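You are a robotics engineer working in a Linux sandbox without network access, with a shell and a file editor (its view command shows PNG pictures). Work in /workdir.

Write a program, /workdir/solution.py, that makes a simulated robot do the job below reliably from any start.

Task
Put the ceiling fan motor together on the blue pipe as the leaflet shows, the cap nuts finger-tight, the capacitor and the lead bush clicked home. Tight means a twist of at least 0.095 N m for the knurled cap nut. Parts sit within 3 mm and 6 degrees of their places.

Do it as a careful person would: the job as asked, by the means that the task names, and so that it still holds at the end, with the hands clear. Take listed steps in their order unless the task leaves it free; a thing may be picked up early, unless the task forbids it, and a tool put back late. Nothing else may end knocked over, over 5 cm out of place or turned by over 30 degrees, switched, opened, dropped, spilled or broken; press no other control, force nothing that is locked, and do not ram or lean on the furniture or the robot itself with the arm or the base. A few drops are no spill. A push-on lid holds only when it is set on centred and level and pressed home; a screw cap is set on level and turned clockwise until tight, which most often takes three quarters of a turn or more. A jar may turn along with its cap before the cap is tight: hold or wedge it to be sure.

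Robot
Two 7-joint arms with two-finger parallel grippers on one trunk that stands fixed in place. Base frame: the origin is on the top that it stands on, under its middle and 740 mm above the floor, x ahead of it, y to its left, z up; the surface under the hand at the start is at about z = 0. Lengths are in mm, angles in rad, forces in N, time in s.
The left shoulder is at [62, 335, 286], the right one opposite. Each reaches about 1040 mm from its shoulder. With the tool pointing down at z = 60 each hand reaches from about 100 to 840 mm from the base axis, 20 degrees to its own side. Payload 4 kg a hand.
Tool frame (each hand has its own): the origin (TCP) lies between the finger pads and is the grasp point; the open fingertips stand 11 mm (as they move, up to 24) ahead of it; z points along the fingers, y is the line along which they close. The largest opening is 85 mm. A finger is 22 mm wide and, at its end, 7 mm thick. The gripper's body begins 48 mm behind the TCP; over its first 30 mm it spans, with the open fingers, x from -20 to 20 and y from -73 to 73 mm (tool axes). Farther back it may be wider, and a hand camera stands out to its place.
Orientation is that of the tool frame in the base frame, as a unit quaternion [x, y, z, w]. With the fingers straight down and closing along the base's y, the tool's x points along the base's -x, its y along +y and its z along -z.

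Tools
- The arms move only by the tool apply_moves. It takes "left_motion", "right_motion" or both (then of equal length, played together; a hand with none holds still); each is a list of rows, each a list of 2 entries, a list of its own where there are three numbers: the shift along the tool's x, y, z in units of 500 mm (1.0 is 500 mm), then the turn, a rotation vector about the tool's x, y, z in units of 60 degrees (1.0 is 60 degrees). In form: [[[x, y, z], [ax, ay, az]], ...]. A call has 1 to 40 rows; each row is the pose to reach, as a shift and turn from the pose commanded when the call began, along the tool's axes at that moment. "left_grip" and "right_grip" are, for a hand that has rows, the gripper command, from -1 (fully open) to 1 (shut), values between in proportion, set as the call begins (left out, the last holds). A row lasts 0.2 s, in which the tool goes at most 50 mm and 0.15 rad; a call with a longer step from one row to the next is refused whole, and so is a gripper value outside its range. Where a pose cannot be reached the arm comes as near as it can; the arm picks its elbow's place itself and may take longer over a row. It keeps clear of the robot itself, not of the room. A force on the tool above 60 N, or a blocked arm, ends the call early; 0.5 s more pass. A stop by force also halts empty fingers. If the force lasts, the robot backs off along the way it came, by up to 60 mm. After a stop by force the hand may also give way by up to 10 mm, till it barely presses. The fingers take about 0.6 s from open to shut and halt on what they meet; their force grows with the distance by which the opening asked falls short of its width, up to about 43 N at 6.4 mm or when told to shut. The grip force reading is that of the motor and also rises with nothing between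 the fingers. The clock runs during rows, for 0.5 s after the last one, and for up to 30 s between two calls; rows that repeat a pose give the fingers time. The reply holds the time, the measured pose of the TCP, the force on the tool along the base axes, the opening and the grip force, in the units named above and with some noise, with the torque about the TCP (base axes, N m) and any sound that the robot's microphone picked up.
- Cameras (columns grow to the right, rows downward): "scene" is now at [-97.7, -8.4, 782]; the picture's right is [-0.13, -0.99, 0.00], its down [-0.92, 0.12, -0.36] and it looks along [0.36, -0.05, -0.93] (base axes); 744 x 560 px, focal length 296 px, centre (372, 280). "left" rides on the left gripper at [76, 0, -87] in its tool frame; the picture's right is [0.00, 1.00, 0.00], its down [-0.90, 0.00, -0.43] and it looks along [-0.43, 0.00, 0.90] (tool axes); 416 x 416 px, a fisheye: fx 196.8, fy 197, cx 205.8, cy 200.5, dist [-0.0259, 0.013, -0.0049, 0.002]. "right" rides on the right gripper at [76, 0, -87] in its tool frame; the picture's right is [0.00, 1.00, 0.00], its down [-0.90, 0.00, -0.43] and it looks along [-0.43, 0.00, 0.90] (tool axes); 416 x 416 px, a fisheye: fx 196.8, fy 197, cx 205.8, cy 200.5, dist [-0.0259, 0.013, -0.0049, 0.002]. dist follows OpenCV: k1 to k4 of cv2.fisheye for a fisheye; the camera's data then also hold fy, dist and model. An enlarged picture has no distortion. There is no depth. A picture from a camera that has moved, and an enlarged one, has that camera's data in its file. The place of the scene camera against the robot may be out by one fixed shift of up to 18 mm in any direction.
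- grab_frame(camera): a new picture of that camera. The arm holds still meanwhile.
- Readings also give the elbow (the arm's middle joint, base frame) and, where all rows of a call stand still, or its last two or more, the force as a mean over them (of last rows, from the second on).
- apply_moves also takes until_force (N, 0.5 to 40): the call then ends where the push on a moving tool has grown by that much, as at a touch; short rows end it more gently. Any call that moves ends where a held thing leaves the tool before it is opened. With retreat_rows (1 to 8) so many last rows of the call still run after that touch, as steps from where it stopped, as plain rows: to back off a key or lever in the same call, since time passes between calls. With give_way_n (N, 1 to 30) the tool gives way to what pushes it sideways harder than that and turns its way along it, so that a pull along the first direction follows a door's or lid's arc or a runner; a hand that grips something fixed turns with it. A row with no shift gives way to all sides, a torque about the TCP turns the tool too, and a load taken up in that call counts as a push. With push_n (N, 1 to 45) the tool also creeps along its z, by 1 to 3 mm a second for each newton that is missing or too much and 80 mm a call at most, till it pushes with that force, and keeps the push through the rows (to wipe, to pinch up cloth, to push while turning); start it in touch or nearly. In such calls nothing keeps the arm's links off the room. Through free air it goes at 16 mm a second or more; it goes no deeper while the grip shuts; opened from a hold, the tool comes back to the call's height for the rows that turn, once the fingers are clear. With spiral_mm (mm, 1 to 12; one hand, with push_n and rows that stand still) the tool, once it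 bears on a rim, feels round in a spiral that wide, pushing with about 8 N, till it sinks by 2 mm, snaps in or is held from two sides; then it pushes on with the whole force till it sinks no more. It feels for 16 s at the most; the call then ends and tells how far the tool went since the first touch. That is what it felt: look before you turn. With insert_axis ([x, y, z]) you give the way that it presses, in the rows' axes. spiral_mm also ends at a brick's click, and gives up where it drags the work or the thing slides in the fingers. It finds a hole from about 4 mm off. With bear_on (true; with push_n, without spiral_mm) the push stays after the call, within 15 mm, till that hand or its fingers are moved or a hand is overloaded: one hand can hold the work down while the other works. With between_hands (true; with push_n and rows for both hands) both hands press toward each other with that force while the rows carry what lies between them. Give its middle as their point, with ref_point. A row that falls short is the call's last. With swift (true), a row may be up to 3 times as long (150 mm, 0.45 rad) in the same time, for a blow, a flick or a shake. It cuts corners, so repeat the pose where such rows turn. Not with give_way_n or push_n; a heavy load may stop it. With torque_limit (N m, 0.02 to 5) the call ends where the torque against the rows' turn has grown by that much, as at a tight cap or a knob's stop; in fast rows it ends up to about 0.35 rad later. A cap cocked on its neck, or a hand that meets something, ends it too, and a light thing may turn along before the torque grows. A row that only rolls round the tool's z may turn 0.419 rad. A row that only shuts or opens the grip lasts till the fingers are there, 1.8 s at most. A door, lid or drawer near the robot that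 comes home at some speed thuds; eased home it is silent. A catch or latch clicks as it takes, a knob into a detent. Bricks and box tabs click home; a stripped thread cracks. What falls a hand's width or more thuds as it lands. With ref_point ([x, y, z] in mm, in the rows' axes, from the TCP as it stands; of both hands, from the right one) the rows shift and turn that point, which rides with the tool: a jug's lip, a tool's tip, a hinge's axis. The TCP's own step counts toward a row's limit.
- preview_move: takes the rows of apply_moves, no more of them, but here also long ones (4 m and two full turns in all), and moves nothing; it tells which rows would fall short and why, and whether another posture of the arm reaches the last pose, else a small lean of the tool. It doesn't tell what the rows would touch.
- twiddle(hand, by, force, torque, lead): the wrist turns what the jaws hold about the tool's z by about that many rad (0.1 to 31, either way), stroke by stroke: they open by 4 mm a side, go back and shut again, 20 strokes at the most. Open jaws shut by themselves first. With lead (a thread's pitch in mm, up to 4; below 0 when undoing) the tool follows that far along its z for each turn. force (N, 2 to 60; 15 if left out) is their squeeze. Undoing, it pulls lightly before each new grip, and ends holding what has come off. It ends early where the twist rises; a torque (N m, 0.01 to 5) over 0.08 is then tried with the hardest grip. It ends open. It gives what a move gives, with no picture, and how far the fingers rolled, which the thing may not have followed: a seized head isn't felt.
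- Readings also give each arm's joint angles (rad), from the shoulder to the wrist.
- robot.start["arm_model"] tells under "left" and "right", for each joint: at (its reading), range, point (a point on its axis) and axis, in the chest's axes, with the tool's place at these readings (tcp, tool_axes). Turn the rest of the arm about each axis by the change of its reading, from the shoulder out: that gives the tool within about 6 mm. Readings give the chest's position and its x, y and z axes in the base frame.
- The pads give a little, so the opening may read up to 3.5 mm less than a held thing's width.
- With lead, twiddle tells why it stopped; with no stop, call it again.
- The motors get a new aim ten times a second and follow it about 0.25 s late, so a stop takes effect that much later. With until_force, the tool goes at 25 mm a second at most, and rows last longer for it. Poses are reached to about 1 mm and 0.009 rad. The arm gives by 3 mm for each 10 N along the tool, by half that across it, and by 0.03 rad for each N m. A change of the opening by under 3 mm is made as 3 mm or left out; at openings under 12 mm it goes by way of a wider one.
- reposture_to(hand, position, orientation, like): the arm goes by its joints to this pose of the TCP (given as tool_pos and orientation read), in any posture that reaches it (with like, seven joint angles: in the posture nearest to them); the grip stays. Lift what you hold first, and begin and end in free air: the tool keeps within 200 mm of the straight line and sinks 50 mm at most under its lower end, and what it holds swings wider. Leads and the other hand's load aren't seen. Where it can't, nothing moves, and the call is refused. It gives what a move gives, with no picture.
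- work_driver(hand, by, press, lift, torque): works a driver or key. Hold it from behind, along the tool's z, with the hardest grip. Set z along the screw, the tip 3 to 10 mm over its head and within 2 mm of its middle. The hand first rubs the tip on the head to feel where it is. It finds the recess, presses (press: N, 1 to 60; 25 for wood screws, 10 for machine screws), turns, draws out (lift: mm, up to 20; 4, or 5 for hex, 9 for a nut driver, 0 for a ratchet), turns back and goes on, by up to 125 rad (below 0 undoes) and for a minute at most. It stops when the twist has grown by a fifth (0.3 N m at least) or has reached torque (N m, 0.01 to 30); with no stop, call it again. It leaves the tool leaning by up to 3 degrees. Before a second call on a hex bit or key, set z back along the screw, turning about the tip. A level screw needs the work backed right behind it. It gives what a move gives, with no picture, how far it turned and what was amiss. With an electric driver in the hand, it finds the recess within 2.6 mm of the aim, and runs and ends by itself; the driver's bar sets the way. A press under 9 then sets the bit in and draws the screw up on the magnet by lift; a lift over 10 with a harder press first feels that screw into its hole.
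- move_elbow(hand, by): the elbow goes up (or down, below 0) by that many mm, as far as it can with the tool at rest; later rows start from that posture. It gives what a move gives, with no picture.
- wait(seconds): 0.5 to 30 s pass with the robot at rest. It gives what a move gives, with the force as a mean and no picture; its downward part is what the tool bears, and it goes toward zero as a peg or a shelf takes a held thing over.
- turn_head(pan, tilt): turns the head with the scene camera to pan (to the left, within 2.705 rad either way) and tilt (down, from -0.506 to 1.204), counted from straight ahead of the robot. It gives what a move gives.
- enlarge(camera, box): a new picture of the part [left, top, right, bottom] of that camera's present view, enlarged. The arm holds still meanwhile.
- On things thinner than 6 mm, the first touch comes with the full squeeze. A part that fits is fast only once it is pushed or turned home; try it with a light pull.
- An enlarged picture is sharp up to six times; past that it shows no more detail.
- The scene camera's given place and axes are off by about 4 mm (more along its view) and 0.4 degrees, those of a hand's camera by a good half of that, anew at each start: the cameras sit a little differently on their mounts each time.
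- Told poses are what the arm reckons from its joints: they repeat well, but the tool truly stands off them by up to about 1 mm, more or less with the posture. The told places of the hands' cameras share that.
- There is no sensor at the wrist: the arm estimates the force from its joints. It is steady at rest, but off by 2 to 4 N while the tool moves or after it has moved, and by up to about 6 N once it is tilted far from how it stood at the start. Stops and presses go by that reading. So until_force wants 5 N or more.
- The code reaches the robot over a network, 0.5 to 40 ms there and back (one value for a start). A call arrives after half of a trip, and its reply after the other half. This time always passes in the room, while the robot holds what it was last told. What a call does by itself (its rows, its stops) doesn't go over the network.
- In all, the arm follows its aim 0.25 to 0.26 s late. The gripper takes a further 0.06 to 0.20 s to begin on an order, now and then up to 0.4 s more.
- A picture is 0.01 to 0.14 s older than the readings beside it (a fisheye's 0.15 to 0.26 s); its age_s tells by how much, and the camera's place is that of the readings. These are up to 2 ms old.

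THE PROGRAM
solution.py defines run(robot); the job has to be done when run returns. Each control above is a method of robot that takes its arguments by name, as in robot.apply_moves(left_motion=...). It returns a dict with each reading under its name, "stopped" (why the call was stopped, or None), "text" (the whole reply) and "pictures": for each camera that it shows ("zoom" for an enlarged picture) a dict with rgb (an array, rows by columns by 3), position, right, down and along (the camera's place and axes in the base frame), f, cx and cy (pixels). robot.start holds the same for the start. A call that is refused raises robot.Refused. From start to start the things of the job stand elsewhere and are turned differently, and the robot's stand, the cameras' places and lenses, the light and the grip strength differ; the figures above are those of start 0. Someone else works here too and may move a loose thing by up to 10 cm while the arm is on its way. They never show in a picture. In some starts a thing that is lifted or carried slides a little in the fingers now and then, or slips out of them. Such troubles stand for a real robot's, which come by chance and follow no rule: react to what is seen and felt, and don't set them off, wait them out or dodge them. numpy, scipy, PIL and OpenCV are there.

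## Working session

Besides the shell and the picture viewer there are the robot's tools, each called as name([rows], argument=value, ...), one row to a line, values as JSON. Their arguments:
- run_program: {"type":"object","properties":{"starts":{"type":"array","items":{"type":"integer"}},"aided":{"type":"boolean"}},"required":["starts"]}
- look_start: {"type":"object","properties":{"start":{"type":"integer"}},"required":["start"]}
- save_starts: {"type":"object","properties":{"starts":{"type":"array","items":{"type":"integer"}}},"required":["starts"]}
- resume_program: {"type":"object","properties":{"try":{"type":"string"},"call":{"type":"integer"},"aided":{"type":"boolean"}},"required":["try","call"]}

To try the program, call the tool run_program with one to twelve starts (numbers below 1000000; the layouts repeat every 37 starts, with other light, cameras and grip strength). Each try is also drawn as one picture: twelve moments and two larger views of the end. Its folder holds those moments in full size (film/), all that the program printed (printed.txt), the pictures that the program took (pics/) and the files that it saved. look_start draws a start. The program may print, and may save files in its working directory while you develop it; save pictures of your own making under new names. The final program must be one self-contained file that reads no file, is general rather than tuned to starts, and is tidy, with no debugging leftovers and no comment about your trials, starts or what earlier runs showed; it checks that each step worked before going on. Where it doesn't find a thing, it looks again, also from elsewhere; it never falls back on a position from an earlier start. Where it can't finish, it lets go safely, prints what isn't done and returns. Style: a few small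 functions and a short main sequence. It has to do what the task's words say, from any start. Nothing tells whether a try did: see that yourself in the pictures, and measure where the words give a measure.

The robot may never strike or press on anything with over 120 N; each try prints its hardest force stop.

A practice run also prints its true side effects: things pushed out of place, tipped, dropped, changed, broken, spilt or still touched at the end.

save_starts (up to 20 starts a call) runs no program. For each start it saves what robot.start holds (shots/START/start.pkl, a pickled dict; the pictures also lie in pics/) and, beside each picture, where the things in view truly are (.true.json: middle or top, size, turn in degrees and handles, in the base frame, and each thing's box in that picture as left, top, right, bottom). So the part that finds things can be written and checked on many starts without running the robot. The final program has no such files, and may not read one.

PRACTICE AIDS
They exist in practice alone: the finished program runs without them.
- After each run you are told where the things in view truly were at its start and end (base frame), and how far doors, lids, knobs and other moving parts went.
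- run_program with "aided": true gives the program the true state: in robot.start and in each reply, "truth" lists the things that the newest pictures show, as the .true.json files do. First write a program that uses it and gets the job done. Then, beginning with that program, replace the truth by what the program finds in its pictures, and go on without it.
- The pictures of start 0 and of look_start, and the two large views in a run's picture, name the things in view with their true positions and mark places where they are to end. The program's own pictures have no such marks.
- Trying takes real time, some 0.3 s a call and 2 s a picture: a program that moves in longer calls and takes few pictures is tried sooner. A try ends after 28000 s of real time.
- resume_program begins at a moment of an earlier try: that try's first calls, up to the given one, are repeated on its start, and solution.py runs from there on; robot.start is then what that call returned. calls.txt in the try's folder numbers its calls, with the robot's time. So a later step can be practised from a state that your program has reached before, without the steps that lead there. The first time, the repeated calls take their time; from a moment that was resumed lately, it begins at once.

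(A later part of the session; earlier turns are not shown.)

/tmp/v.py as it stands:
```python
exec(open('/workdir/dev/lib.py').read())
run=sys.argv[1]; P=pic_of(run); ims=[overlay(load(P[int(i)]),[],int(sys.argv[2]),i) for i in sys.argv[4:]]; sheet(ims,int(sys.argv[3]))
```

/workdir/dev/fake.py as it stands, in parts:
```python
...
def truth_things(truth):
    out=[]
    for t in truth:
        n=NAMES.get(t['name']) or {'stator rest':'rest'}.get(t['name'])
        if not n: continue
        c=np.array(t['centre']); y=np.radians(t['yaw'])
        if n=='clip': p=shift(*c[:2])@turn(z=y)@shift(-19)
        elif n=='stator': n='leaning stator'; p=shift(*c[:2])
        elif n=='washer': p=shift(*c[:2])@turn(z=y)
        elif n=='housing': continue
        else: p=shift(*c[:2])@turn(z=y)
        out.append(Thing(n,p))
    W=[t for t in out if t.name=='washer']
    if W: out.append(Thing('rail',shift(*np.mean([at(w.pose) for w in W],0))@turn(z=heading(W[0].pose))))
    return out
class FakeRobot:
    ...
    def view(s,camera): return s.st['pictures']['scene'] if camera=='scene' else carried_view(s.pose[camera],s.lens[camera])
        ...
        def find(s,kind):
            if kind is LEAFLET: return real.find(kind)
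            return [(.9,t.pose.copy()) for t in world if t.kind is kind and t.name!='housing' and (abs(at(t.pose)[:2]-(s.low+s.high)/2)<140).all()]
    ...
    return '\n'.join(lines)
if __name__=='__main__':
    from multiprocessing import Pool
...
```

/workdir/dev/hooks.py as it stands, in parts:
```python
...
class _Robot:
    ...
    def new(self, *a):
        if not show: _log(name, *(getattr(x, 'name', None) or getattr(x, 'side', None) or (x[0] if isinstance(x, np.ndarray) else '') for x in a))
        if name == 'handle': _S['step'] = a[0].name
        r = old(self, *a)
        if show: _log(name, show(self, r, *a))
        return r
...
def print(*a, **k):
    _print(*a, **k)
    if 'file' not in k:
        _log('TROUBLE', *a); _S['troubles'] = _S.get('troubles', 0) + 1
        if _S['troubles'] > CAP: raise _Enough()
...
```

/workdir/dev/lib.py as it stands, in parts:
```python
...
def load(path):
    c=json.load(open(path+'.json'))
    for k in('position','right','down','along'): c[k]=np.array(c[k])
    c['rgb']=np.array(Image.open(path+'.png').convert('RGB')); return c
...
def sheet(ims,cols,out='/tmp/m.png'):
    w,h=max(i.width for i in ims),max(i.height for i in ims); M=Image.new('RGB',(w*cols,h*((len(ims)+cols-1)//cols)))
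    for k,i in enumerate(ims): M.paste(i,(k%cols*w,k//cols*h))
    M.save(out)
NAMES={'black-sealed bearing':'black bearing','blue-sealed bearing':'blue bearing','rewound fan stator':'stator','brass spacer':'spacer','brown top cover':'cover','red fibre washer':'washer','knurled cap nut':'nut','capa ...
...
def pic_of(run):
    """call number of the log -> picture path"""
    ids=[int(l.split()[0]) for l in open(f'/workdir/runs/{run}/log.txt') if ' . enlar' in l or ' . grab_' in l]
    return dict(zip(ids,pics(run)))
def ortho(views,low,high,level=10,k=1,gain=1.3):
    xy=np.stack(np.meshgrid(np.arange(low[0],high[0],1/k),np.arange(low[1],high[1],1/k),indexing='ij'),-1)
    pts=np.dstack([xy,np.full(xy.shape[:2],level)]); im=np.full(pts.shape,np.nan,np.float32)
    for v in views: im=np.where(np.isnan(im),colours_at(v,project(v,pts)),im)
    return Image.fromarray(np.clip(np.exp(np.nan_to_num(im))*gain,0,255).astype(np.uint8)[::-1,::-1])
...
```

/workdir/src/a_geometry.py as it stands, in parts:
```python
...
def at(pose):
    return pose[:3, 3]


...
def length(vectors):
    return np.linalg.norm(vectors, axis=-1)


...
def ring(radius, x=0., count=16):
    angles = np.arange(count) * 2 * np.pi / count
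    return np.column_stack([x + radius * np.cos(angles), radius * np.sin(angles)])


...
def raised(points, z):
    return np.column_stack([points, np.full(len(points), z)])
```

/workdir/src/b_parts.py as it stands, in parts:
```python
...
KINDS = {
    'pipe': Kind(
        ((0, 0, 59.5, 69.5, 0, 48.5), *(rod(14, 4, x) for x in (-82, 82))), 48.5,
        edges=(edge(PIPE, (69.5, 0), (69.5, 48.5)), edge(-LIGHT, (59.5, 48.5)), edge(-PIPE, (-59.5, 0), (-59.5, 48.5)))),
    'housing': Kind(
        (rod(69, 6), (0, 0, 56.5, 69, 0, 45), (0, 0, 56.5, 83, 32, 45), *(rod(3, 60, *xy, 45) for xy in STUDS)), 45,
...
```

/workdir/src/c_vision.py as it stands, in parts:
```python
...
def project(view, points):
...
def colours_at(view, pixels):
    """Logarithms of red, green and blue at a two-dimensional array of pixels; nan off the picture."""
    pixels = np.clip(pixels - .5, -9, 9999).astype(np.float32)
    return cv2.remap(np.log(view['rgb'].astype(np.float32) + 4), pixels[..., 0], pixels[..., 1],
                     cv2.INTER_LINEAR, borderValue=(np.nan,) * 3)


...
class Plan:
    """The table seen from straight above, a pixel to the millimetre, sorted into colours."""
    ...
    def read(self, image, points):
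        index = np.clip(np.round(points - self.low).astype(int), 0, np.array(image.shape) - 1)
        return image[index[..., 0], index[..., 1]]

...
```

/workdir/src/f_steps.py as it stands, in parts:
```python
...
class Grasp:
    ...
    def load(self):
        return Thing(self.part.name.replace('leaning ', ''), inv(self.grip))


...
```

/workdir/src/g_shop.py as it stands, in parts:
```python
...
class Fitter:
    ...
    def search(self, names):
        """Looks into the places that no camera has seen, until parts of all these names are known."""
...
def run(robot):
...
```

View /workdir/start0/pics/000_scene.png

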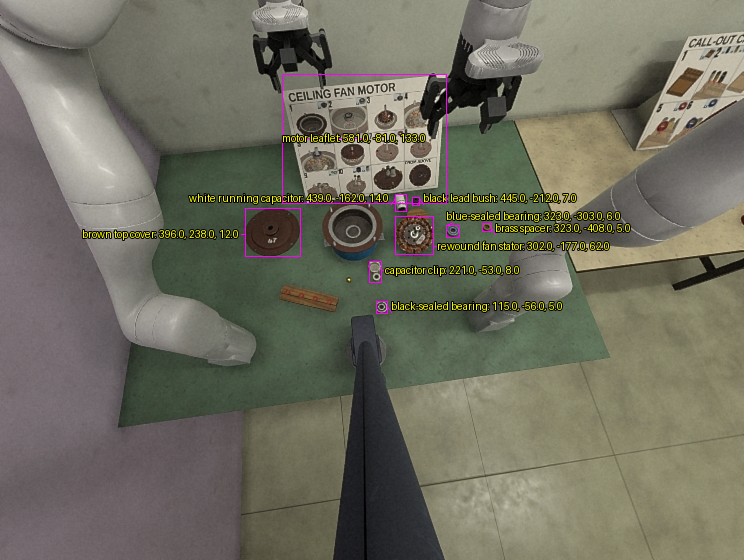

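```bash
cd /workdir; awk '$1>=54 && $1<=68' runs/018_start1/log.txt | cut -c1-200; echo; awk '$1>=208 && $1<=235' runs/018_start12/log.txt | cut -c1-220; python3 /tmp/v.py 018_start1 400 3 54 59 68
```

```text
  54    135     . enlar {'camera': 'right'} 
  54    135 update capacitor 533,-357 66; cover 445,364 97; leaning stator 374,-151 63; rail 302,328 99; rest 413,-81 65; clip 135,-125 89; lying capacitor 527,-94 54; blue bearing 275,98 98; black be
  54    135 sight right black bearing [522.0 -354.0 0.0 | tilt 0.0 yaw 0.0] tool [522.0 -354.0 27.3 | tilt 0.0 yaw 150.0]
  55    145     . repos r  [ 521.8 -354.3  217.4] F [ 0.6  0.9 -0.3] gap 85.3 gf 0.1  
  56    145     . previ  
  57    146     . apply r {'right_grip': -0.04} [ 521.7 -354.4  217.2] F [ 0.6  0.9 -0.3] gap 44.3 gf 0.0  
  58    147     . apply r  [ 521.8 -354.    87.1] F [ 1.3 -0.4  0.7] gap 44.3 gf 0.0  
  59    147     . enlar {'camera': 'right'} 
  59    147   fit pick q 1.00 x 1.95 -3.43 0.011 0.000 0.000 -0.000 [524.0 -357.4 0.0 | tilt 0.0 yaw -0.0] TRUTH aled bearing [523.0, -357.0, 5.0] foot 0.0 tilt 0 yaw -133.0
  60    148     . apply r  [ 524.2 -357.3   78.1] F [0.5 1.5 0. ] gap 44.3 gf 0.0  
  61    152     . apply r {'until_force': 8} [ 524.  -357.3   26.8] F [ 0.2  1.2 -1.3] gap 44.3 gf 0.0  
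  62    153     . apply r {'right_grip': 1.0} [ 523.8 -357.2   26.4] F [ 0.2  1.2 -1.3] gap 0.0 gf 26.8  
  63    154     . apply r {'right_grip': -0.04} [ 523.9 -357.3   27.2] F [-0.3  1.3 -0.5] gap 44.3 gf 0.1  
  64    155     . apply r  [ 521.5 -353.8   86.8] F [ 0.8  0.5 -1.1] gap 44.3 gf 0.0  
  65    157     . apply r  [ 521.2 -354.4  214.2] F [-0.3  0.7 -0.7] gap 44.3 gf 0.0  
  65    157 TROUBLE black bearing: the fingers did not get it
  66    166     . repos r  [ 524.3 -357.4  217.2] F [-0.9  3.3 -0.5] gap 44.3 gf 0.1  
  67    167     . apply r {'right_grip': -1.0} [ 524.3 -357.4  217.1] F [-0.9  3.3 -0.5] gap 85.3 gf 0.0  
  68    167     . enlar {'camera': 'right'} 
  68    167 update capacitor 545,-402 67; cover 445,364 97; leaning stator 374,-151 63; rail 302,328 99; rest 413,-81 65; clip 135,-125 89; lying capacitor 527,-94 54; blue bearing 275,98 98; spacer 1
  68    167 look_into [458.7 123.5   5. ]

 208    416     . enlar {'camera': 'right'} 
 208    416 update rest 430,-116 64; blue bearing 500,-157 95; rail 212,299 61; bush 219,-26 99; nut 295,140 94; washer 216,288 99; washer 228,250 99; clip 318,-75 83; spacer 427,-269 58; cover 463,289 95; lying capacito
 208    416 sight right spacer [427.1 -269.1 0.0 | tilt 0.0 yaw 0.0] tool [427.1 -269.1 26.0 | tilt 0.0 yaw 0.0]
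 209    418     . apply r  [ 427.1 -269.2  215.7] F [-0.2 -0.5 -0.4] gap 84.8 gf 0.1  
 210    418     . previ  
 211    419     . apply r {'right_grip': 0.2} [ 427.2 -269.3  216.1] F [-1.7 -0.5 -0.4] gap 34.0 gf 0.1  
 212    420     . apply r  [ 426.2 -268.2   85.9] F [-0.7 -2.2  1.4] gap 34.0 gf 0.1  
 213    420     . enlar {'camera': 'right'} 
 213    420   fit pick q 0.98 x 0.25 2.58 0.004 0.000 0.000 -0.000 [427.3 -266.6 0.0 | tilt 0.0 yaw -0.0] TRUTH brass spacer [428.0, -268.0, 5.0] foot 0.0 tilt 0 yaw -116.0
 214    421     . apply r  [ 427.8 -266.8   76.4] F [-1.3 -1.9  3.1] gap 34.0 gf 0.0  
 215    424     . apply r {'until_force': 8} [ 427.5 -267.4   25.6] F [-0.3 -1.4  1.3] gap 34.0 gf 0.0  
 216    426     . apply r {'right_grip': 1.0} [ 427.5 -267.4   25.5] F [-0.1 -1.5  1.3] gap 0.0 gf 32.7  
 217    427     . apply r {'right_grip': 0.2} [ 427.5 -267.4   25.5] F [-0.1 -1.6  1.2] gap 34.0 gf 0.2  
 218    428     . apply r  [ 426.9 -268.4   86.3] F [-1.4 -0.6  0.4] gap 34.0 gf 0.1  
 219    430     . apply r  [ 426.7 -268.6  214. ] F [ 0.  -1.5 -0.3] gap 34.0 gf 0.0  
 219    430 TROUBLE spacer: the fingers did not get it
 220    433     . repos r  [ 427.2 -266.6  215.5] F [-0.9 -1.3 -0.1] gap 34.0 gf 0.1  
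 221    434     . apply r {'right_grip': -1.0} [ 427.1 -266.5  215.4] F [-0.9 -1.3 -0.1] gap 85.3 gf 0.2  
 222    434     . enlar {'camera': 'right'} 
 222    434 update rest 426,-111 69; blue bearing 500,-157 98; spacer 349,-297 82; rail 212,299 61; bush 219,-26 99; nut 295,140 94; washer 216,288 99; washer 228,250 99; clip 318,-75 83; cover 463,289 95; lying capacito
 223    436     . repos r  [ 361.6 -289.7  217.9] F [ 1.  -0.4 -0.5] gap 85.3 gf 0.1  
 224    436     . enlar {'camera': 'right'} 
 224    436 update blue bearing 500,-157 58; spacer 351,-296 55; rest 426,-111 69; rail 212,299 61; bush 219,-26 99; nut 295,140 94; washer 216,288 99; washer 228,250 99; clip 318,-75 83; cover 463,289 95; lying capacito
 224    436 sight right spacer [350.7 -296.2 0.0 | tilt 0.0 yaw 0.0] tool [354.2 -294.2 27.5 | tilt 9.7 yaw 30.0]
 225    438     . apply r  [ 362.6 -289.5  216.8] F [-0.4 -2.  -0.6] gap 85.3 gf 0.2  
 226    438     . previ  
 227    439     . apply r {'right_grip': 0.2} [ 362.6 -289.5  216.8] F [-0.5 -2.  -0.6] gap 34.4 gf 0.0  
 228    441     . apply r  [ 363.4 -288.8   87. ] F [-0.6 -1.   1. ] gap 34.4 gf 0.1  
 229    441     . enlar {'camera': 'right'} 
 229    441   fit pick q 0.99 x -1.99 -1.22 0.007 0.000 0.000 -0.000 [348.7 -297.4 0.0 | tilt 0.0 yaw -0.0] TRUTH brass spacer [348.0, -298.0, 5.0] foot 0.0 tilt 0 yaw -116.0
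 230    442     . apply r  [ 359.6 -291.3   76.6] F [-0.9 -0.9  1.3] gap 34.4 gf 0.0  
 231    445     . apply r {'until_force': 8} [ 352.5 -294.6   27.4] F [-0.4 -1.6  0.7] gap 34.4 gf 0.1  
 232    446     . apply r {'right_grip': 1.0} [ 352.5 -294.6   27.5] F [-0.7 -1.6  1.1] gap 22.0 gf 42.7  
 233    447     . apply r  [ 361.5 -289.7   86.6] F [-0.1 -3.1 -0.9] gap 22.0 gf 42.7  
 234    449     . apply r  [ 360.8 -289.3  218.3] F [-1.  -0.3 -1.3] gap 22.0 gf 42.9  
 234    449 put right spacer [  1.    0.3   0.  385.2]
 235    452     . repos r  [364.8  90.4 217.7] F [ 0.8 -2.6  0.6] gap 22.0 gf 42.9  
```

View /tmp/m.png

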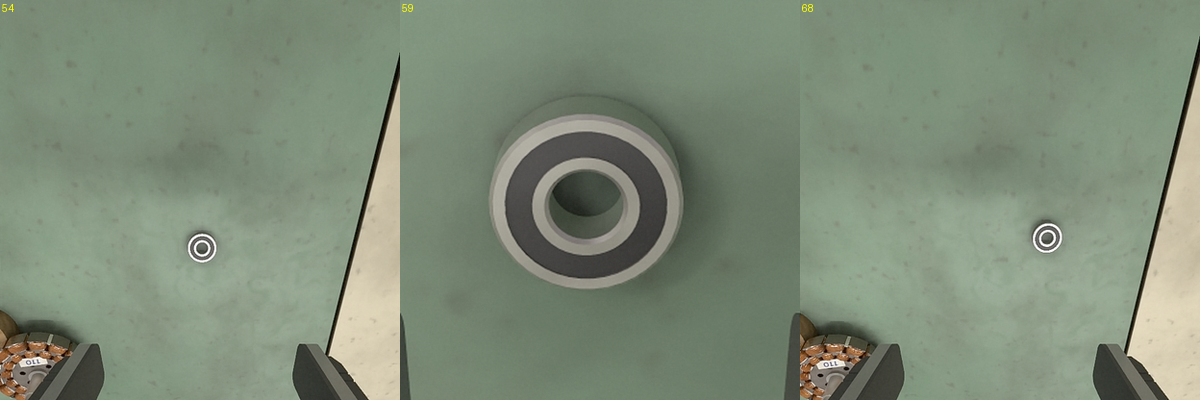

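```bash
cd /workdir; ls runs/018_start1/pics | grep -c true; ls shots; ls shots/1 shots/1/pics 2>/dev/null; python3 -c "
import json,glob
f=glob.glob('shots/1/**/*scene*.true.json',recursive=True); print(f); d=json.load(open(f[0])); print(json.dumps(d)[:1500])
"; cat runs/018_start1/printed.txt | tail -40 | cut -c1-260; for r in runs/01[678]*; do echo $r $(grep -c ' update ' $r/log.txt) $(tail -1 $r/log.txt); done
```

```text
0
0
1
10
11
12
13
14
15
16
17
18
19
2
3
4
5
6
7
8
9
shots/1:
pics
start.pkl

shots/1/pics:
000_left.json
000_left.png
000_left.true.json
000_right.json
000_right.png
000_right.true.json
000_scene.json
000_scene.png
000_scene.true.json
['shots/1/pics/000_scene.true.json']
{"time_s": 0.0, "things": [{"name": "black-sealed bearing", "centre": [523.0, -357.0, 5.0], "size": [32.0, 32.0, 10.0], "yaw": -133.0, "tilt": 0, "foot_top_z": [0.0, 10.0], "box": [557, 258, 571, 271]}, {"name": "rewound fan stator", "centre": [364.0, -159.0, 59.0], "size": [110.0, 110.0, 118.0], "yaw": -2.0, "tilt": 15, "foot_top_z": [-18.0, 136.0], "box": [457, 276, 504, 324]}, {"name": "brass spacer", "centre": [196.0, -40.0, 5.0], "size": [22.0, 22.0, 9.0], "yaw": 164.0, "tilt": 0, "foot_top_z": [0.0, 9.0], "box": [416, 359, 427, 371]}, {"name": "blue-sealed bearing", "centre": [274.0, 98.0, 6.0], "size": [35.0, 35.0, 11.0], "yaw": 101.0, "tilt": 0, "foot_top_z": [0.0, 11.0], "box": [359, 313, 374, 329]}, {"name": "brown top cover", "centre": [443.0, 362.0, 12.0], "size": [166.0, 166.0, 24.0], "yaw": -99.0, "tilt": 0, "foot_top_z": [0.0, 24.0], "box": [246, 219, 312, 272]}, {"name": "red fibre washer", "centre": [300.0, 386.0, 17.0], "size": [14.0, 14.0, 3.0], "yaw": -89.0, "tilt": 0, "foot_top_z": [15.0, 18.0]}, {"name": "red fibre washer", "centre": [301.0, 346.0, 17.0], "size":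 [14.0, 14.0, 3.0], "yaw": -89.0, "tilt": 0, "foot_top_z": [15.0, 18.0]}, {"name": "red fibre washer", "centre": [302.0, 306.0, 17.0], "size": [14.0, 14.0, 3.0], "yaw": -89.0, "tilt": 0, "foot_top_z": [15.0, 18.0]}, {"name": "red fibre washer", "centre": [302.0, 266.0, 17.0], "size": [14.0, 14.0, 3.0], "yaw": -89.0, "tilt": 0, "foot_top_z": [15.0, 18.0]}, {"name": "capacitor clip", "centre": [153
black bearing: the fingers did not get it
no black bearing was found where it can be taken
black bearing: it is not there as expected
black bearing: it is not there as expected
no nut was found where it can be taken
no nut was found where it can be taken
capacitor: it is not there as expected
capacitor: reposture_to was refused: it found no way there; nothing moved
capacitor: it is not there as expected
capacitor: it is not there as expected
capacitor: it is not there as expected
runs/016_start0 268 1083 2622 END
runs/016_start16 168 1002 2097 END
runs/016_start4 8 206 489 END
runs/016_start9 192 659 1723 END
runs/017_start0 0 knurled cap nut [300.0, -41.0, 8.0] pipe
runs/017_start2
runs/017_start8 0 studded rotor housing [334.0, 94.0, 237.0] pipe
runs/017_start9 0 brass spacer [395.0, 88.0, 5.0] pipe
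runs/018_start0 52 250 584 END
runs/018_start1 53 637 1149 END
runs/018_start12 38 621 1090 END
runs/018_start4 44 348 731 ENDgrep: runs/017_start2/log.txt: No such file or directory
tail: cannot open 'runs/017_start2/log.txt' for reading: No such file or directory
```

```bash
cd /workdir; cat > dev/looks.py <<'EOF'
"""dataset of hand-camera looks: (run, id, path, aim xy, things present)"""
import re
def start_truth(s):
    T=[]
    for f in glob.glob(f'/workdir/shots/{s}/pics/*.true.json'): T+=json.load(open(f))['things']
    p=f'/workdir/runs/015_start{s}/data.pkl'
    if os.path.exists(p): T+=pickle.load(open(p,'rb'))['truth']
    out=[]
    for t in T:
        if 'centre' in t and not any(o['name']==t['name'] and length(np.array(o['centre'])-t['centre'])<3 for o in out): out.append(t)
    res=[]
    for t in out:
        n=NAMES.get(t['name']) or {'stator rest':'rest'}.get(t['name'])
        if not n or n=='housing': continue
        c=np.array(t['centre'][:2]); y=np.radians(t['yaw'])
        if n=='clip': c=c-19*np.array([np.cos(y),np.sin(y)])
        res.append((n.replace('stator','leaning stator'),c))
    return res
def looks(run):
    s=int(run.split('start')[1]); present=start_truth(s); P=pic_of(run); L=open(f'/workdir/runs/{run}/log.txt').read().split('\n'); out=[]; last={}
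    for i,l in enumerate(L):
        m=re.search(r"_grip': 1.0\} \[(.*?)\].*gap (\S+)",l)
        if m and float(m[2])>5:
            xy=np.array(m[1].split(),float)[:2]
            if present:
                k=min(range(len(present)),key=lambda k:length(present[k][1]-xy)+1e3*(present[k][0]=='rest'))
                if length(present[k][1]-xy)<45: present=present[:k]+present[k+1:]
        if ' update ' in l and "enlar {'camera': 'scene'" not in L[i-1] and 'enlar' in L[i-1]:
            n=int(l.split()[0]); out.append(dict(run=run,id=n,path=P[n],present=list(present)))
    return out
def aim(view):
    d=view['along']+view['right']*(view['rgb'].shape[1]/2-view['cx'])/view['f']+view['down']*(view['rgb'].shape[0]/2-view['cy'])/view['f']
    return (view['position']-d*view['position'][2]/d[2])[:2]
EOF
python3 - <<'EOF'
exec(open('/workdir/dev/lib.py').read()); exec(open('/workdir/dev/looks.py').read())
D=[]
for r in sorted(glob.glob('/workdir/runs/01[678]*')):
    r=os.path.basename(r)
    if not os.path.exists(f'/workdir/runs/{r}/log.txt'): continue
    ls=looks(r); keep=[]
    for l in ls:
        v=load(l['path']); l['eye']=v['position']; l['aim']=aim(v); l['f']=v['f']; l['along']=v['along']
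        if not any(length(k['eye']-l['eye'])<15 and len(k['present'])==len(l['present']) for k in keep): keep.append(l)
    print(r,len(ls),len(keep),np.percentile([k['f'] for k in keep],(0,25,50,100)) if keep else '', len(start_truth(int(r.split('start')[1]))))
    D+=keep
pickle.dump(D,open('/tmp/looks.pkl','wb')); print(len(D), load(D[0]['path'])['rgb'].shape)
EOF
```

```text
016_start0 260 75 [ 97.   272.95 279.1  372.1 ] 15
016_start16 160 65 [ 97.  271.3 278.4 369.3] 15
016_start4 5 4 [283.2  314.55 332.55 367.5 ] 16
016_start9 183 62 [165.7 273.1 277.9 368.8] 16
017_start0 0 0  15
017_start8 0 0  14
017_start9 0 0  16
018_start0 48 28 [ 97.   271.9  278.65 367.5 ] 15
018_start1 49 36 [ 97.   277.12 282.15 369.5 ] 16
018_start12 36 35 [ 97.   278.45 281.1  369.3 ] 16
018_start4 39 23 [270.9  277.95 280.7  355.1 ] 16
328 (416, 416, 3)
```

```bash
cd /workdir; cat > /tmp/ev1.py <<'EOF'
exec(open('/workdir/dev/lib.py').read())
from multiprocessing import Pool
D=pickle.load(open('/tmp/looks.pkl','rb'))
SM=['clip','capacitor','lying capacitor','blue bearing','black bearing','spacer','bush','nut','washer']
def one(l):
    v=load(l['path']); p=Plan([v],l['aim']-190,l['aim']+190); out=[]
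    for n,k in KINDS.items():
        if k.marks:
            for s,pose in p.find(k):
                ok=any(m==n and length(c-at(pose)[:2])<(25 if k.radius>30 else 9) for m,c in l['present'])
                out.append((n,s,at(pose)[:2],ok))
    return out
if __name__=='__main__':
    R=Pool(2).map(one,D); pickle.dump(R,open('/tmp/ev1.pkl','wb'))
EOF
time OMP_NUM_THREADS=1 python3 /tmp/ev1.py
cat > /tmp/ev2.py <<'EOF'
exec(open('/workdir/dev/lib.py').read())
D=pickle.load(open('/tmp/looks.pkl','rb')); R=pickle.load(open('/tmp/ev1.pkl','rb'))
def crop(l,xy,z,text,r=28):
    v=load(l['path']); im=ortho([v],xy-r,xy+r,z,2,1.0); ImageDraw.Draw(im).text((1,1),text,fill=(255,255,0)); return im
name=sys.argv[1]; ims=[]; K=KINDS[name]
for l,r in zip(D,R):
    for m,c in l['present']:
        if m==name and length(c-l['aim'])<150 and l['f']>200:
            s=[x[1] for x in r if x[0]==name and length(x[2]-c)<9]
            ims.append((s[0] if s else 0,crop(l,c,K.level,'%s %d %.2f'%(l['run'][9:],l['id'],s[0] if s else 0))))
ims.sort(key=lambda x:x[0]); print(name,len(ims),np.round([i[0] for i in ims],2))
idx=np.unique(np.r_[np.arange(min(16,len(ims))),np.linspace(0,len(ims)-1,9).astype(int)])[:24]
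pickle.dump([ims[i][1] for i in idx]+[Image.new('RGB',(112,112))]*(24-len(idx)),open(f'/tmp/c_{name}.pkl','wb'))
EOF
for n in 'black bearing' spacer nut 'blue bearing' bush; do python3 /tmp/ev2.py "$n"; done
python3 - <<'EOF'
exec(open('/workdir/dev/lib.py').read())
sheet(sum([pickle.load(open(f'/tmp/c_{n}.pkl','rb')) for n in ('black bearing','spacer','nut','blue bearing','bush')],[]),12)
EOF
```

```text
black bearing 14 [0.   0.   0.   0.   0.   0.56 0.8  0.8  0.81 0.82 0.83 0.84 0.87 0.92]
spacer 11 [0.   0.   0.   0.   0.63 0.65 0.66 0.72 0.81 0.81 0.92]
nut 110 [0.   0.   0.76 0.78 0.81 0.84 0.87 0.89 0.9  0.9  0.9  0.92 0.92 0.92 0.92 0.93 0.93 0.93 0.93 0.93 0.93 0.93 0.93 0.93 0.93 0.93 0.94 0.94 0.94 0.94 0.94 0.94 0.95 0.95 0.95 0.95 0.95 0.95 0.95 0.95 0.95 0.95 0.95
 0.95 0.95 0.96 0.96 0.96 0.96 0.96 0.96 0.96 0.96 0.96 0.96 0.96 0.96 0.96 0.96 0.96 0.97 0.97 0.97 0.97 0.97 0.97 0.97 0.97 0.97 0.97 0.97 0.97 0.97 0.97 0.97 0.97 0.97 0.97 0.97 0.98 0.98 0.98 0.98 0.98 0.98 0.98
 0.98 0.98 0.98 0.98 0.98 0.98 0.98 0.98 0.98 0.98 0.98 0.98 0.98 0.98 0.99 0.99 0.99 0.99 0.99 0.99 1.   1.   1.   1.  ]
blue bearing 26 [0.   0.   0.   0.   0.6  0.75 0.82 0.88 0.89 0.89 0.89 0.91 0.92 0.92 0.94 0.94 0.95 0.95 0.96 0.96 0.96 0.97 0.98 0.98 0.98 0.99]
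bush 50 [0.   0.98 0.98 0.98 1.   1.   1.   1.   1.   1.   1.   1.   1.   1.   1.   1.   1.   1.   1.   1.   1.   1.   1.   1.   1.   1.   1.   1.   1.   1.   1.   1.   1.   1.   1.   1.   1.   1.   1.   1.   1.   1.   1.
 1.   1.   1.   1.   1.   1.   1.  ]
real	1m23.339s
user	2m32.102s
sys	0m2.331s
```

View /tmp/m.png

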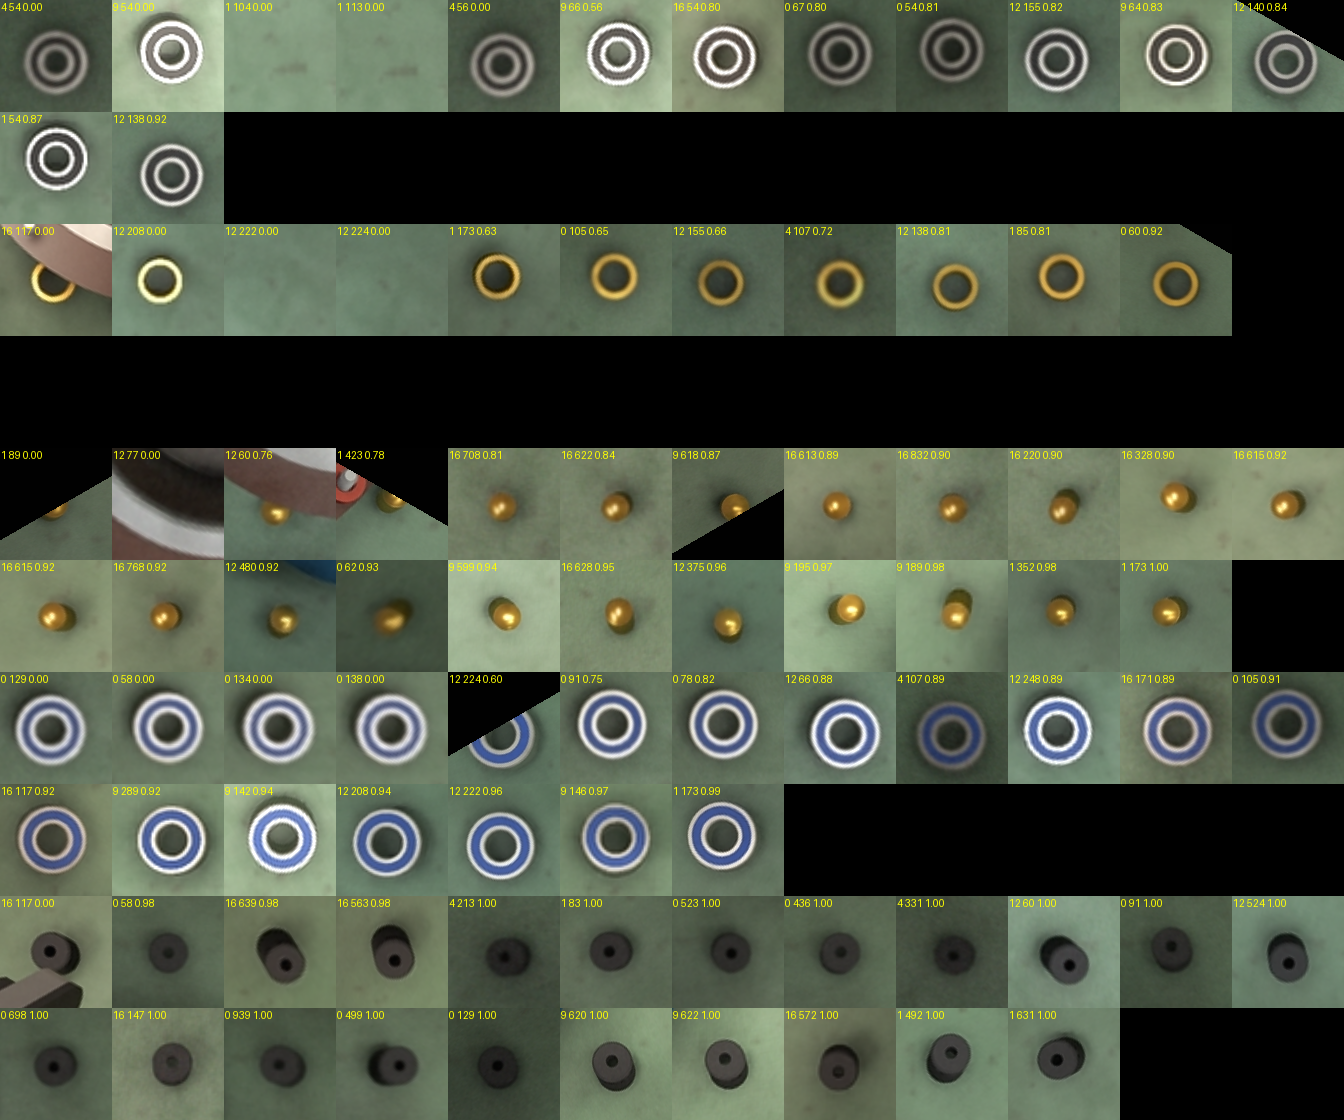

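```bash
cd /workdir; cat > /tmp/ev3.py <<'EOF'
exec(open('/workdir/dev/lib.py').read())
D=pickle.load(open('/tmp/looks.pkl','rb')); R=pickle.load(open('/tmp/ev1.pkl','rb'))
prof={}
for l,r in zip(D,R):
    if l['f']<200: continue
    v=None
    for n,s,xy,ok in r:
        if ok and s>.6 and n in('black bearing','blue bearing','spacer','nut','bush','washer') and length(xy-l['aim'])<120:
            v=v or load(l['path']); K=KINDS[n]
            pts=np.array([raised(ring(q,count=32)+xy,K.level) for q in np.arange(0,26)])
            c=np.nanmean(colours_at(v,project(v,pts)),1); c-=c[-1]
            prof.setdefault(n,[]).append(np.column_stack([c[:,1],c[:,0]-c[:,1],c[:,2]-c[:,1]]))
for n,p in prof.items():
    print(n,len(p)); m=np.nanmedian(p,0); print(m.T[:,:22])
# false positives
from collections import Counter
print(Counter((n,ok) for l,r in zip(D,R) for n,s,xy,ok in r if l['f']>200))
EOF
python3 /tmp/ev3.py; for n in clip 'lying capacitor' washer; do python3 /tmp/ev2.py "$n"; done
python3 - <<'EOF'
exec(open('/workdir/dev/lib.py').read())
sheet(sum([pickle.load(open(f'/tmp/c_{n}.pkl','rb')) for n in ('clip','lying capacitor','washer')],[]),12)
EOF
```

```text
black bearing 7
[[-0.59 -0.59 -0.61 -0.64 -0.68 -0.63 -0.32  0.41  0.58  0.11 -0.57 -0.64 -0.64  0.01  0.58  0.46 -0.06 -0.27 -0.21 -0.16 -0.12 -0.08]
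 [ 0.06  0.06  0.06  0.07  0.08  0.1   0.14  0.18  0.18  0.19  0.19  0.18  0.19  0.19  0.18  0.17  0.11  0.05  0.03  0.02  0.01  0.01]
 [ 0.05  0.06  0.06  0.05  0.04  0.04  0.09  0.15  0.16  0.15  0.14  0.14  0.14  0.15  0.16  0.14  0.08  0.03  0.01  0.01  0.01  0.01]]
nut 77
[[ 0.47  0.39  0.2   0.04 -0.08 -0.19 -0.3  -0.38 -0.31 -0.23 -0.17 -0.14 -0.1  -0.08 -0.06 -0.04 -0.03 -0.02 -0.02 -0.01 -0.01 -0.  ]
 [ 0.3   0.32  0.37  0.39  0.4   0.39  0.34  0.24  0.12  0.05  0.02  0.01  0.01  0.01  0.01  0.01  0.    0.    0.    0.    0.    0.  ]
 [-0.45 -0.55 -0.66 -0.7  -0.72 -0.68 -0.57 -0.42 -0.15 -0.04 -0.    0.    0.    0.    0.    0.    0.    0.    0.    0.    0.    0.  ]]
blue bearing 20
[[-0.5  -0.51 -0.53 -0.56 -0.58 -0.6  -0.6  -0.56  0.07  0.55  0.39 -0.18 -0.25 -0.25 -0.23  0.34  0.52  0.15 -0.25 -0.22 -0.16 -0.12]
 [ 0.05  0.05  0.05  0.05  0.05  0.06  0.08  0.12  0.16  0.16  0.12 -0.02 -0.1  -0.09 -0.02  0.12  0.15  0.14  0.07  0.03  0.01  0.01]
 [ 0.05  0.05  0.05  0.05  0.05  0.03  0.03  0.03  0.13  0.2   0.3   0.59  0.7   0.7   0.58  0.31  0.19  0.11  0.02  0.01  0.01  0.01]]
spacer 7
[[-0.48 -0.49 -0.49 -0.49 -0.52 -0.58 -0.59 -0.34 -0.13  0.1   0.11 -0.03 -0.07 -0.18 -0.17 -0.13 -0.1  -0.08 -0.05 -0.04 -0.02 -0.02]
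 [ 0.09  0.08  0.06  0.06  0.07  0.11  0.19  0.26  0.32  0.34  0.32  0.25  0.17  0.1   0.04  0.02  0.01  0.01  0.    0.    0.    0.  ]
 [ 0.07  0.06  0.06  0.06  0.04 -0.05 -0.28 -0.35 -0.53 -0.57 -0.51 -0.36 -0.2  -0.11 -0.04 -0.    0.01  0.    0.    0.    0.    0.  ]]
bush 40
[[-1.35 -1.3  -1.22 -1.12 -0.98 -0.83 -0.79 -0.81 -0.88 -1.   -0.84 -0.49 -0.25 -0.17 -0.13 -0.09 -0.07 -0.05 -0.04 -0.03 -0.02 -0.02]
 [ 0.14  0.14  0.14  0.16  0.17  0.17  0.17  0.17  0.15  0.11  0.07  0.04  0.02  0.01  0.01  0.01  0.    0.    0.    0.    0.    0.  ]
 [ 0.11  0.13  0.13  0.15  0.16  0.17  0.18  0.17  0.15  0.1   0.05  0.04  0.02  0.02  0.01  0.01  0.01  0.    0.    0.    0.    0.  ]]
washer 73
[[-0.31 -0.32 -0.39 -0.56 -0.33 -0.25 -0.24 -0.3  -0.28 -0.18 -0.14 -0.1  -0.06 -0.04 -0.02 -0.01  0.    0.02  0.03  0.04  0.05  0.02]
 [ 0.18  0.21  0.3   0.58  0.62  0.65  0.61  0.53  0.36  0.22  0.17  0.16  0.16  0.16  0.15  0.15  0.15  0.15  0.15  0.14  0.13  0.11]
 [-0.02 -0.02 -0.02 -0.06  0.07  0.1   0.09 -0.   -0.08 -0.07 -0.08 -0.09 -0.08 -0.08 -0.08 -0.08 -0.09 -0.09 -0.08 -0.08 -0.07 -0.06]]
Counter({('nut', True): 190, ('washer', True): 117, ('rail', False): 98, ('washer', False): 83, ('nut', False): 76, ('bush', True): 66, ('clip', True): 51, ('lying capacitor', True): 50, ('rest', False): 35, ('blue bearing', True): 32, ('rest', True): 32, ('leaning stator', True): 16, ('capacitor', False): 14, ('black bearing', True): 11, ('cover', True): 11, ('spacer', True): 9, ('lying capacitor', False): 8, ('cover', False): 8, ('leaning stator', False): 6, ('spacer', False): 3, ('bush', False): 3, ('black bearing', False): 2, ('housing', False): 1, ('blue bearing', False): 1})
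clip 36 [0.   0.   0.   0.6  0.62 0.68 0.7  0.71 0.72 0.73 0.75 0.76 0.8  0.81 0.88 0.89 0.9  0.9  0.91 0.91 0.91 0.91 0.91 0.91 0.93 0.93 0.94 0.94 0.95 0.95 0.95 0.96 0.96 0.97 0.98 0.98]
lying capacitor 44 [0.73 0.89 0.89 0.89 0.9  0.91 0.91 0.92 0.93 0.93 0.93 0.94 0.94 0.95 0.95 0.95 0.96 0.96 0.97 0.97 0.97 0.97 0.98 0.98 0.98 0.99 0.99 0.99 0.99 0.99 0.99 1.   1.   1.   1.   1.   1.   1.   1.   1.   1.   1.   1.
 1.  ]
washer 109 [0.   0.   0.   0.   0.   0.   0.   0.   0.   0.   0.   0.   0.   0.   0.   0.   0.   0.   0.52 0.77 0.87 0.99 0.99 0.99 0.99 0.99 0.99 0.99 0.99 0.99 0.99 0.99 0.99 0.99 0.99 0.99 0.99 0.99 0.99 0.99 0.99 0.99 0.99
 0.99 0.99 0.99 0.99 0.99 0.99 0.99 0.99 0.99 1.   1.   1.   1.   1.   1.   1.   1.   1.   1.   1.   1.   1.   1.   1.   1.   1.   1.   1.   1.   1.   1.   1.   1.   1.   1.   1.   1.   1.   1.   1.   1.   1.   1.
 1.   1.   1.   1.   1.   1.   1.   1.   1.   1.   1.   1.   1.   1.   1.   1.   1.   1.   1.   1.   1.   1.   1.  ]
```

View /tmp/m.png

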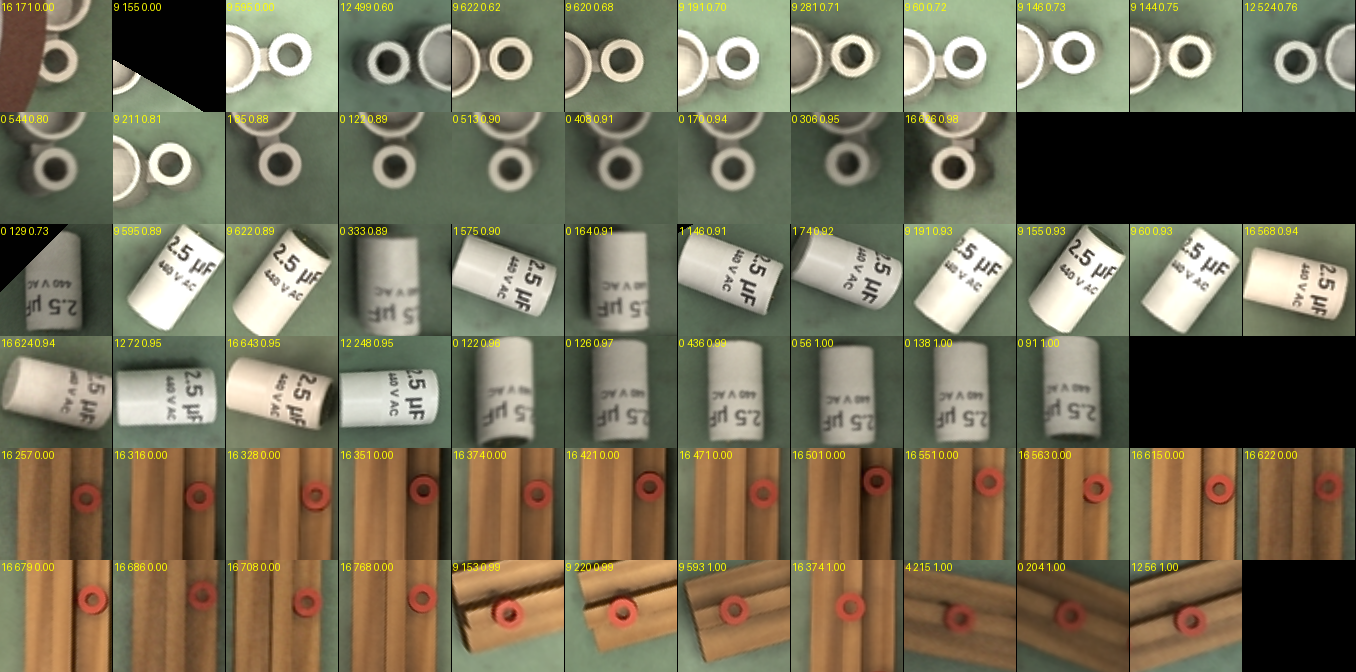

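```bash
cd /workdir; cat > /tmp/ev4.py <<'EOF'
exec(open('/workdir/dev/lib.py').read()); exec(open('/workdir/dev/looks.py').read())
from multiprocessing import Pool
D=[l for l in pickle.load(open('/tmp/looks.pkl','rb')) if l['f']>200]
SHADE,METAL,SEAL,BLUES,BRASSY,BLACK=(-.5,.05,.05),(.6,.18,.16),(-.7,.18,.15),(-.25,-.1,.7),(0.1,.38,-.7),(-.9,.16,.16)
FACES={'black bearing':((METAL,16),(SEAL,13.2),(METAL,8.8),(SHADE,6)),'blue bearing':((METAL,17.5),(BLUES,14.7),(METAL,10.4),(SHADE,7.5)),
 'spacer':((BRASSY,11.3),(SHADE,7.6)),'nut':((BRASSY,7),),'bush':((BLACK,10.3),),'capacitor':((METAL,13.7),(BLACK,11.4))}
W=np.array([1,2.5,2.5],np.float32)
def features(views,low,high):
    low=np.round(low); xy=np.stack(np.meshgrid(*map(np.arange,low,high),indexing='ij'),-1); points=np.dstack([xy,np.full(xy.shape[:2],10)])
    image=np.full(points.shape,np.nan,np.float32)
    for view in views: image=np.where(np.isnan(image),colours_at(view,project(view,points)),image)
    seen=~np.isnan(image).any(-1); image[~seen]=np.median(image[seen],0)
    return np.dstack([image[...,1],image[...,0]-image[...,1],image[...,2]-image[...,1]])*W,xy,seen
def match(F,xy,eye,name):
    K=KINDS[name]; scale=(eye[2]-10)/(eye[2]-K.level); h=int(K.radius*scale)+5
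    r=np.hypot(*np.mgrid[-h:h+1,-h:h+1]); T=np.zeros((*r.shape,3),np.float32)
    for c,q in FACES[name]: T+=(np.clip(q*scale+.5-r,0,1)[...,None]*(np.array(c)*W-T)).astype(np.float32)
    T=cv2.GaussianBlur(T,(0,0),.9); T-=T.mean((0,1))
    c=cv2.matchTemplate(F,T,cv2.TM_CCOEFF_NORMED); g=cv2.matchTemplate(F,T,cv2.TM_CCOEFF)/(T**2).sum()
    pk=(c==cv2.dilate(c,np.ones((15,15))))&(c>.4)&(g>.2)
    p=xy[h:-h,h:-h][pk]; p=eye[:2]+(p-eye[:2])*(eye[2]-K.level)/(eye[2]-10)
    return [(name,a,b,q) for a,b,q in zip(c[pk],g[pk],p)]
def label(out,present,tol): return [(*o,any(m==o[0] and length(c-o[3])<tol for m,c in present)) for o in out]
def one(l):
    v=load(l['path']); F,xy,seen=features([v],l['aim']-190,l['aim']+190)
    return label(sum([match(F,xy,v['position'],n) for n in FACES],[]),l['present'],9)
def head(s):
    d=pickle.load(open(f'/workdir/runs/015_start{s}/data.pkl','rb')); V=d['tiles']+[d['cam']]; F,xy,seen=features(V,(-200,-750),(1000,800))
    return label(sum([match(F,xy,V[0]['position'],n) for n in FACES],[]),start_truth(s),28)
S=[0,1,3,4,5,6,7,9,12,13,16,17]
if __name__=='__main__':
    with Pool(2) as P: pickle.dump((D,P.map(one,D),P.map(head,S)),open('/tmp/ev4.pkl','wb'))
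    D,R,H=pickle.load(open('/tmp/ev4.pkl','rb'))
    for tag,X in('hand',R),('head',H):
      for n in FACES:
        A=[o for r in X for o in r if o[0]==n]
        t=np.array([o[1:3] for o in A if o[4]]).reshape(-1,2); f=np.array([o[1:3] for o in A if not o[4]]).reshape(-1,2)
        print(tag,n,'true',len(t),np.sort(t[:,0])[[0,1,2,len(t)//10,len(t)//2]] if len(t)>3 else '','gain',np.percentile(t[:,1],(0,10,50,100)) if len(t) else '','| false',len(f),np.sort(f[:,0])[::-1][:10], (f[:,0]>.6).sum())
EOF
time OMP_NUM_THREADS=1 python3 /tmp/ev4.py
```

```text
hand black bearing true 14 [0.75 0.78 0.79 0.78 0.84] gain [0.7  0.81 0.94 0.98] | false 73 [0.83 0.81 0.59 0.56 0.53 0.52 0.52 0.49 0.49 0.48] 2
hand blue bearing true 41 [0.44 0.66 0.68 0.82 0.92] gain [0.41 0.74 0.95 1.07] | false 7 [0.89 0.43 0.43 0.41 0.41 0.41 0.4 ] 1
hand spacer true 11 [0.42 0.52 0.58 0.52 0.81] gain [0.5  0.52 0.91 1.15] | false 71 [0.84 0.81 0.67 0.59 0.58 0.54 0.53 0.53 0.49 0.47] 3
hand nut true 186 [0.47 0.54 0.55 0.72 0.83] gain [0.35 0.84 0.92 1.11] | false 1154 [0.95 0.94 0.94 0.94 0.93 0.92 0.92 0.92 0.92 0.92] 57
hand bush true 66 [0.6  0.61 0.61 0.66 0.8 ] gain [0.74 0.83 0.94 1.1 ] | false 1641 [0.76 0.75 0.74 0.74 0.73 0.69 0.68 0.64 0.64 0.63] 34
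hand capacitor true 0  gain  | false 682 [0.78 0.78 0.77 0.77 0.77 0.76 0.76 0.76 0.76 0.76] 64
head black bearing true 10 [0.83 0.84 0.85 0.84 0.86] gain [0.9  0.94 0.99 1.07] | false 18 [0.55 0.52 0.52 0.49 0.48 0.48 0.48 0.47 0.47 0.45] 0
head blue bearing true 12 [0.77 0.84 0.94 0.84 0.95] gain [0.83 1.03 1.1  1.17] | false 4 [0.43 0.42 0.41 0.4 ] 0
head spacer true 10 [0.68 0.7  0.73 0.7  0.74] gain [1.12 1.12 1.23 1.42] | false 23 [0.48 0.47 0.46 0.45 0.44 0.44 0.44 0.43 0.42 0.42] 0
head nut true 39 [0.57 0.67 0.7  0.7  0.8 ] gain [0.78 0.9  1.01 1.12] | false 352 [0.75 0.71 0.7  0.68 0.67 0.67 0.65 0.65 0.64 0.64] 19
head bush true 13 [0.41 0.41 0.67 0.41 0.71] gain [0.53 0.62 0.97 1.06] | false 560 [0.82 0.79 0.78 0.78 0.78 0.77 0.77 0.77 0.77 0.76] 57
head capacitor true 0  gain  | false 166 [0.8  0.79 0.78 0.77 0.74 0.74 0.72 0.72 0.72 0.71] 40
real	0m46.943s
user	1m26.206s
sys	0m5.764s
```

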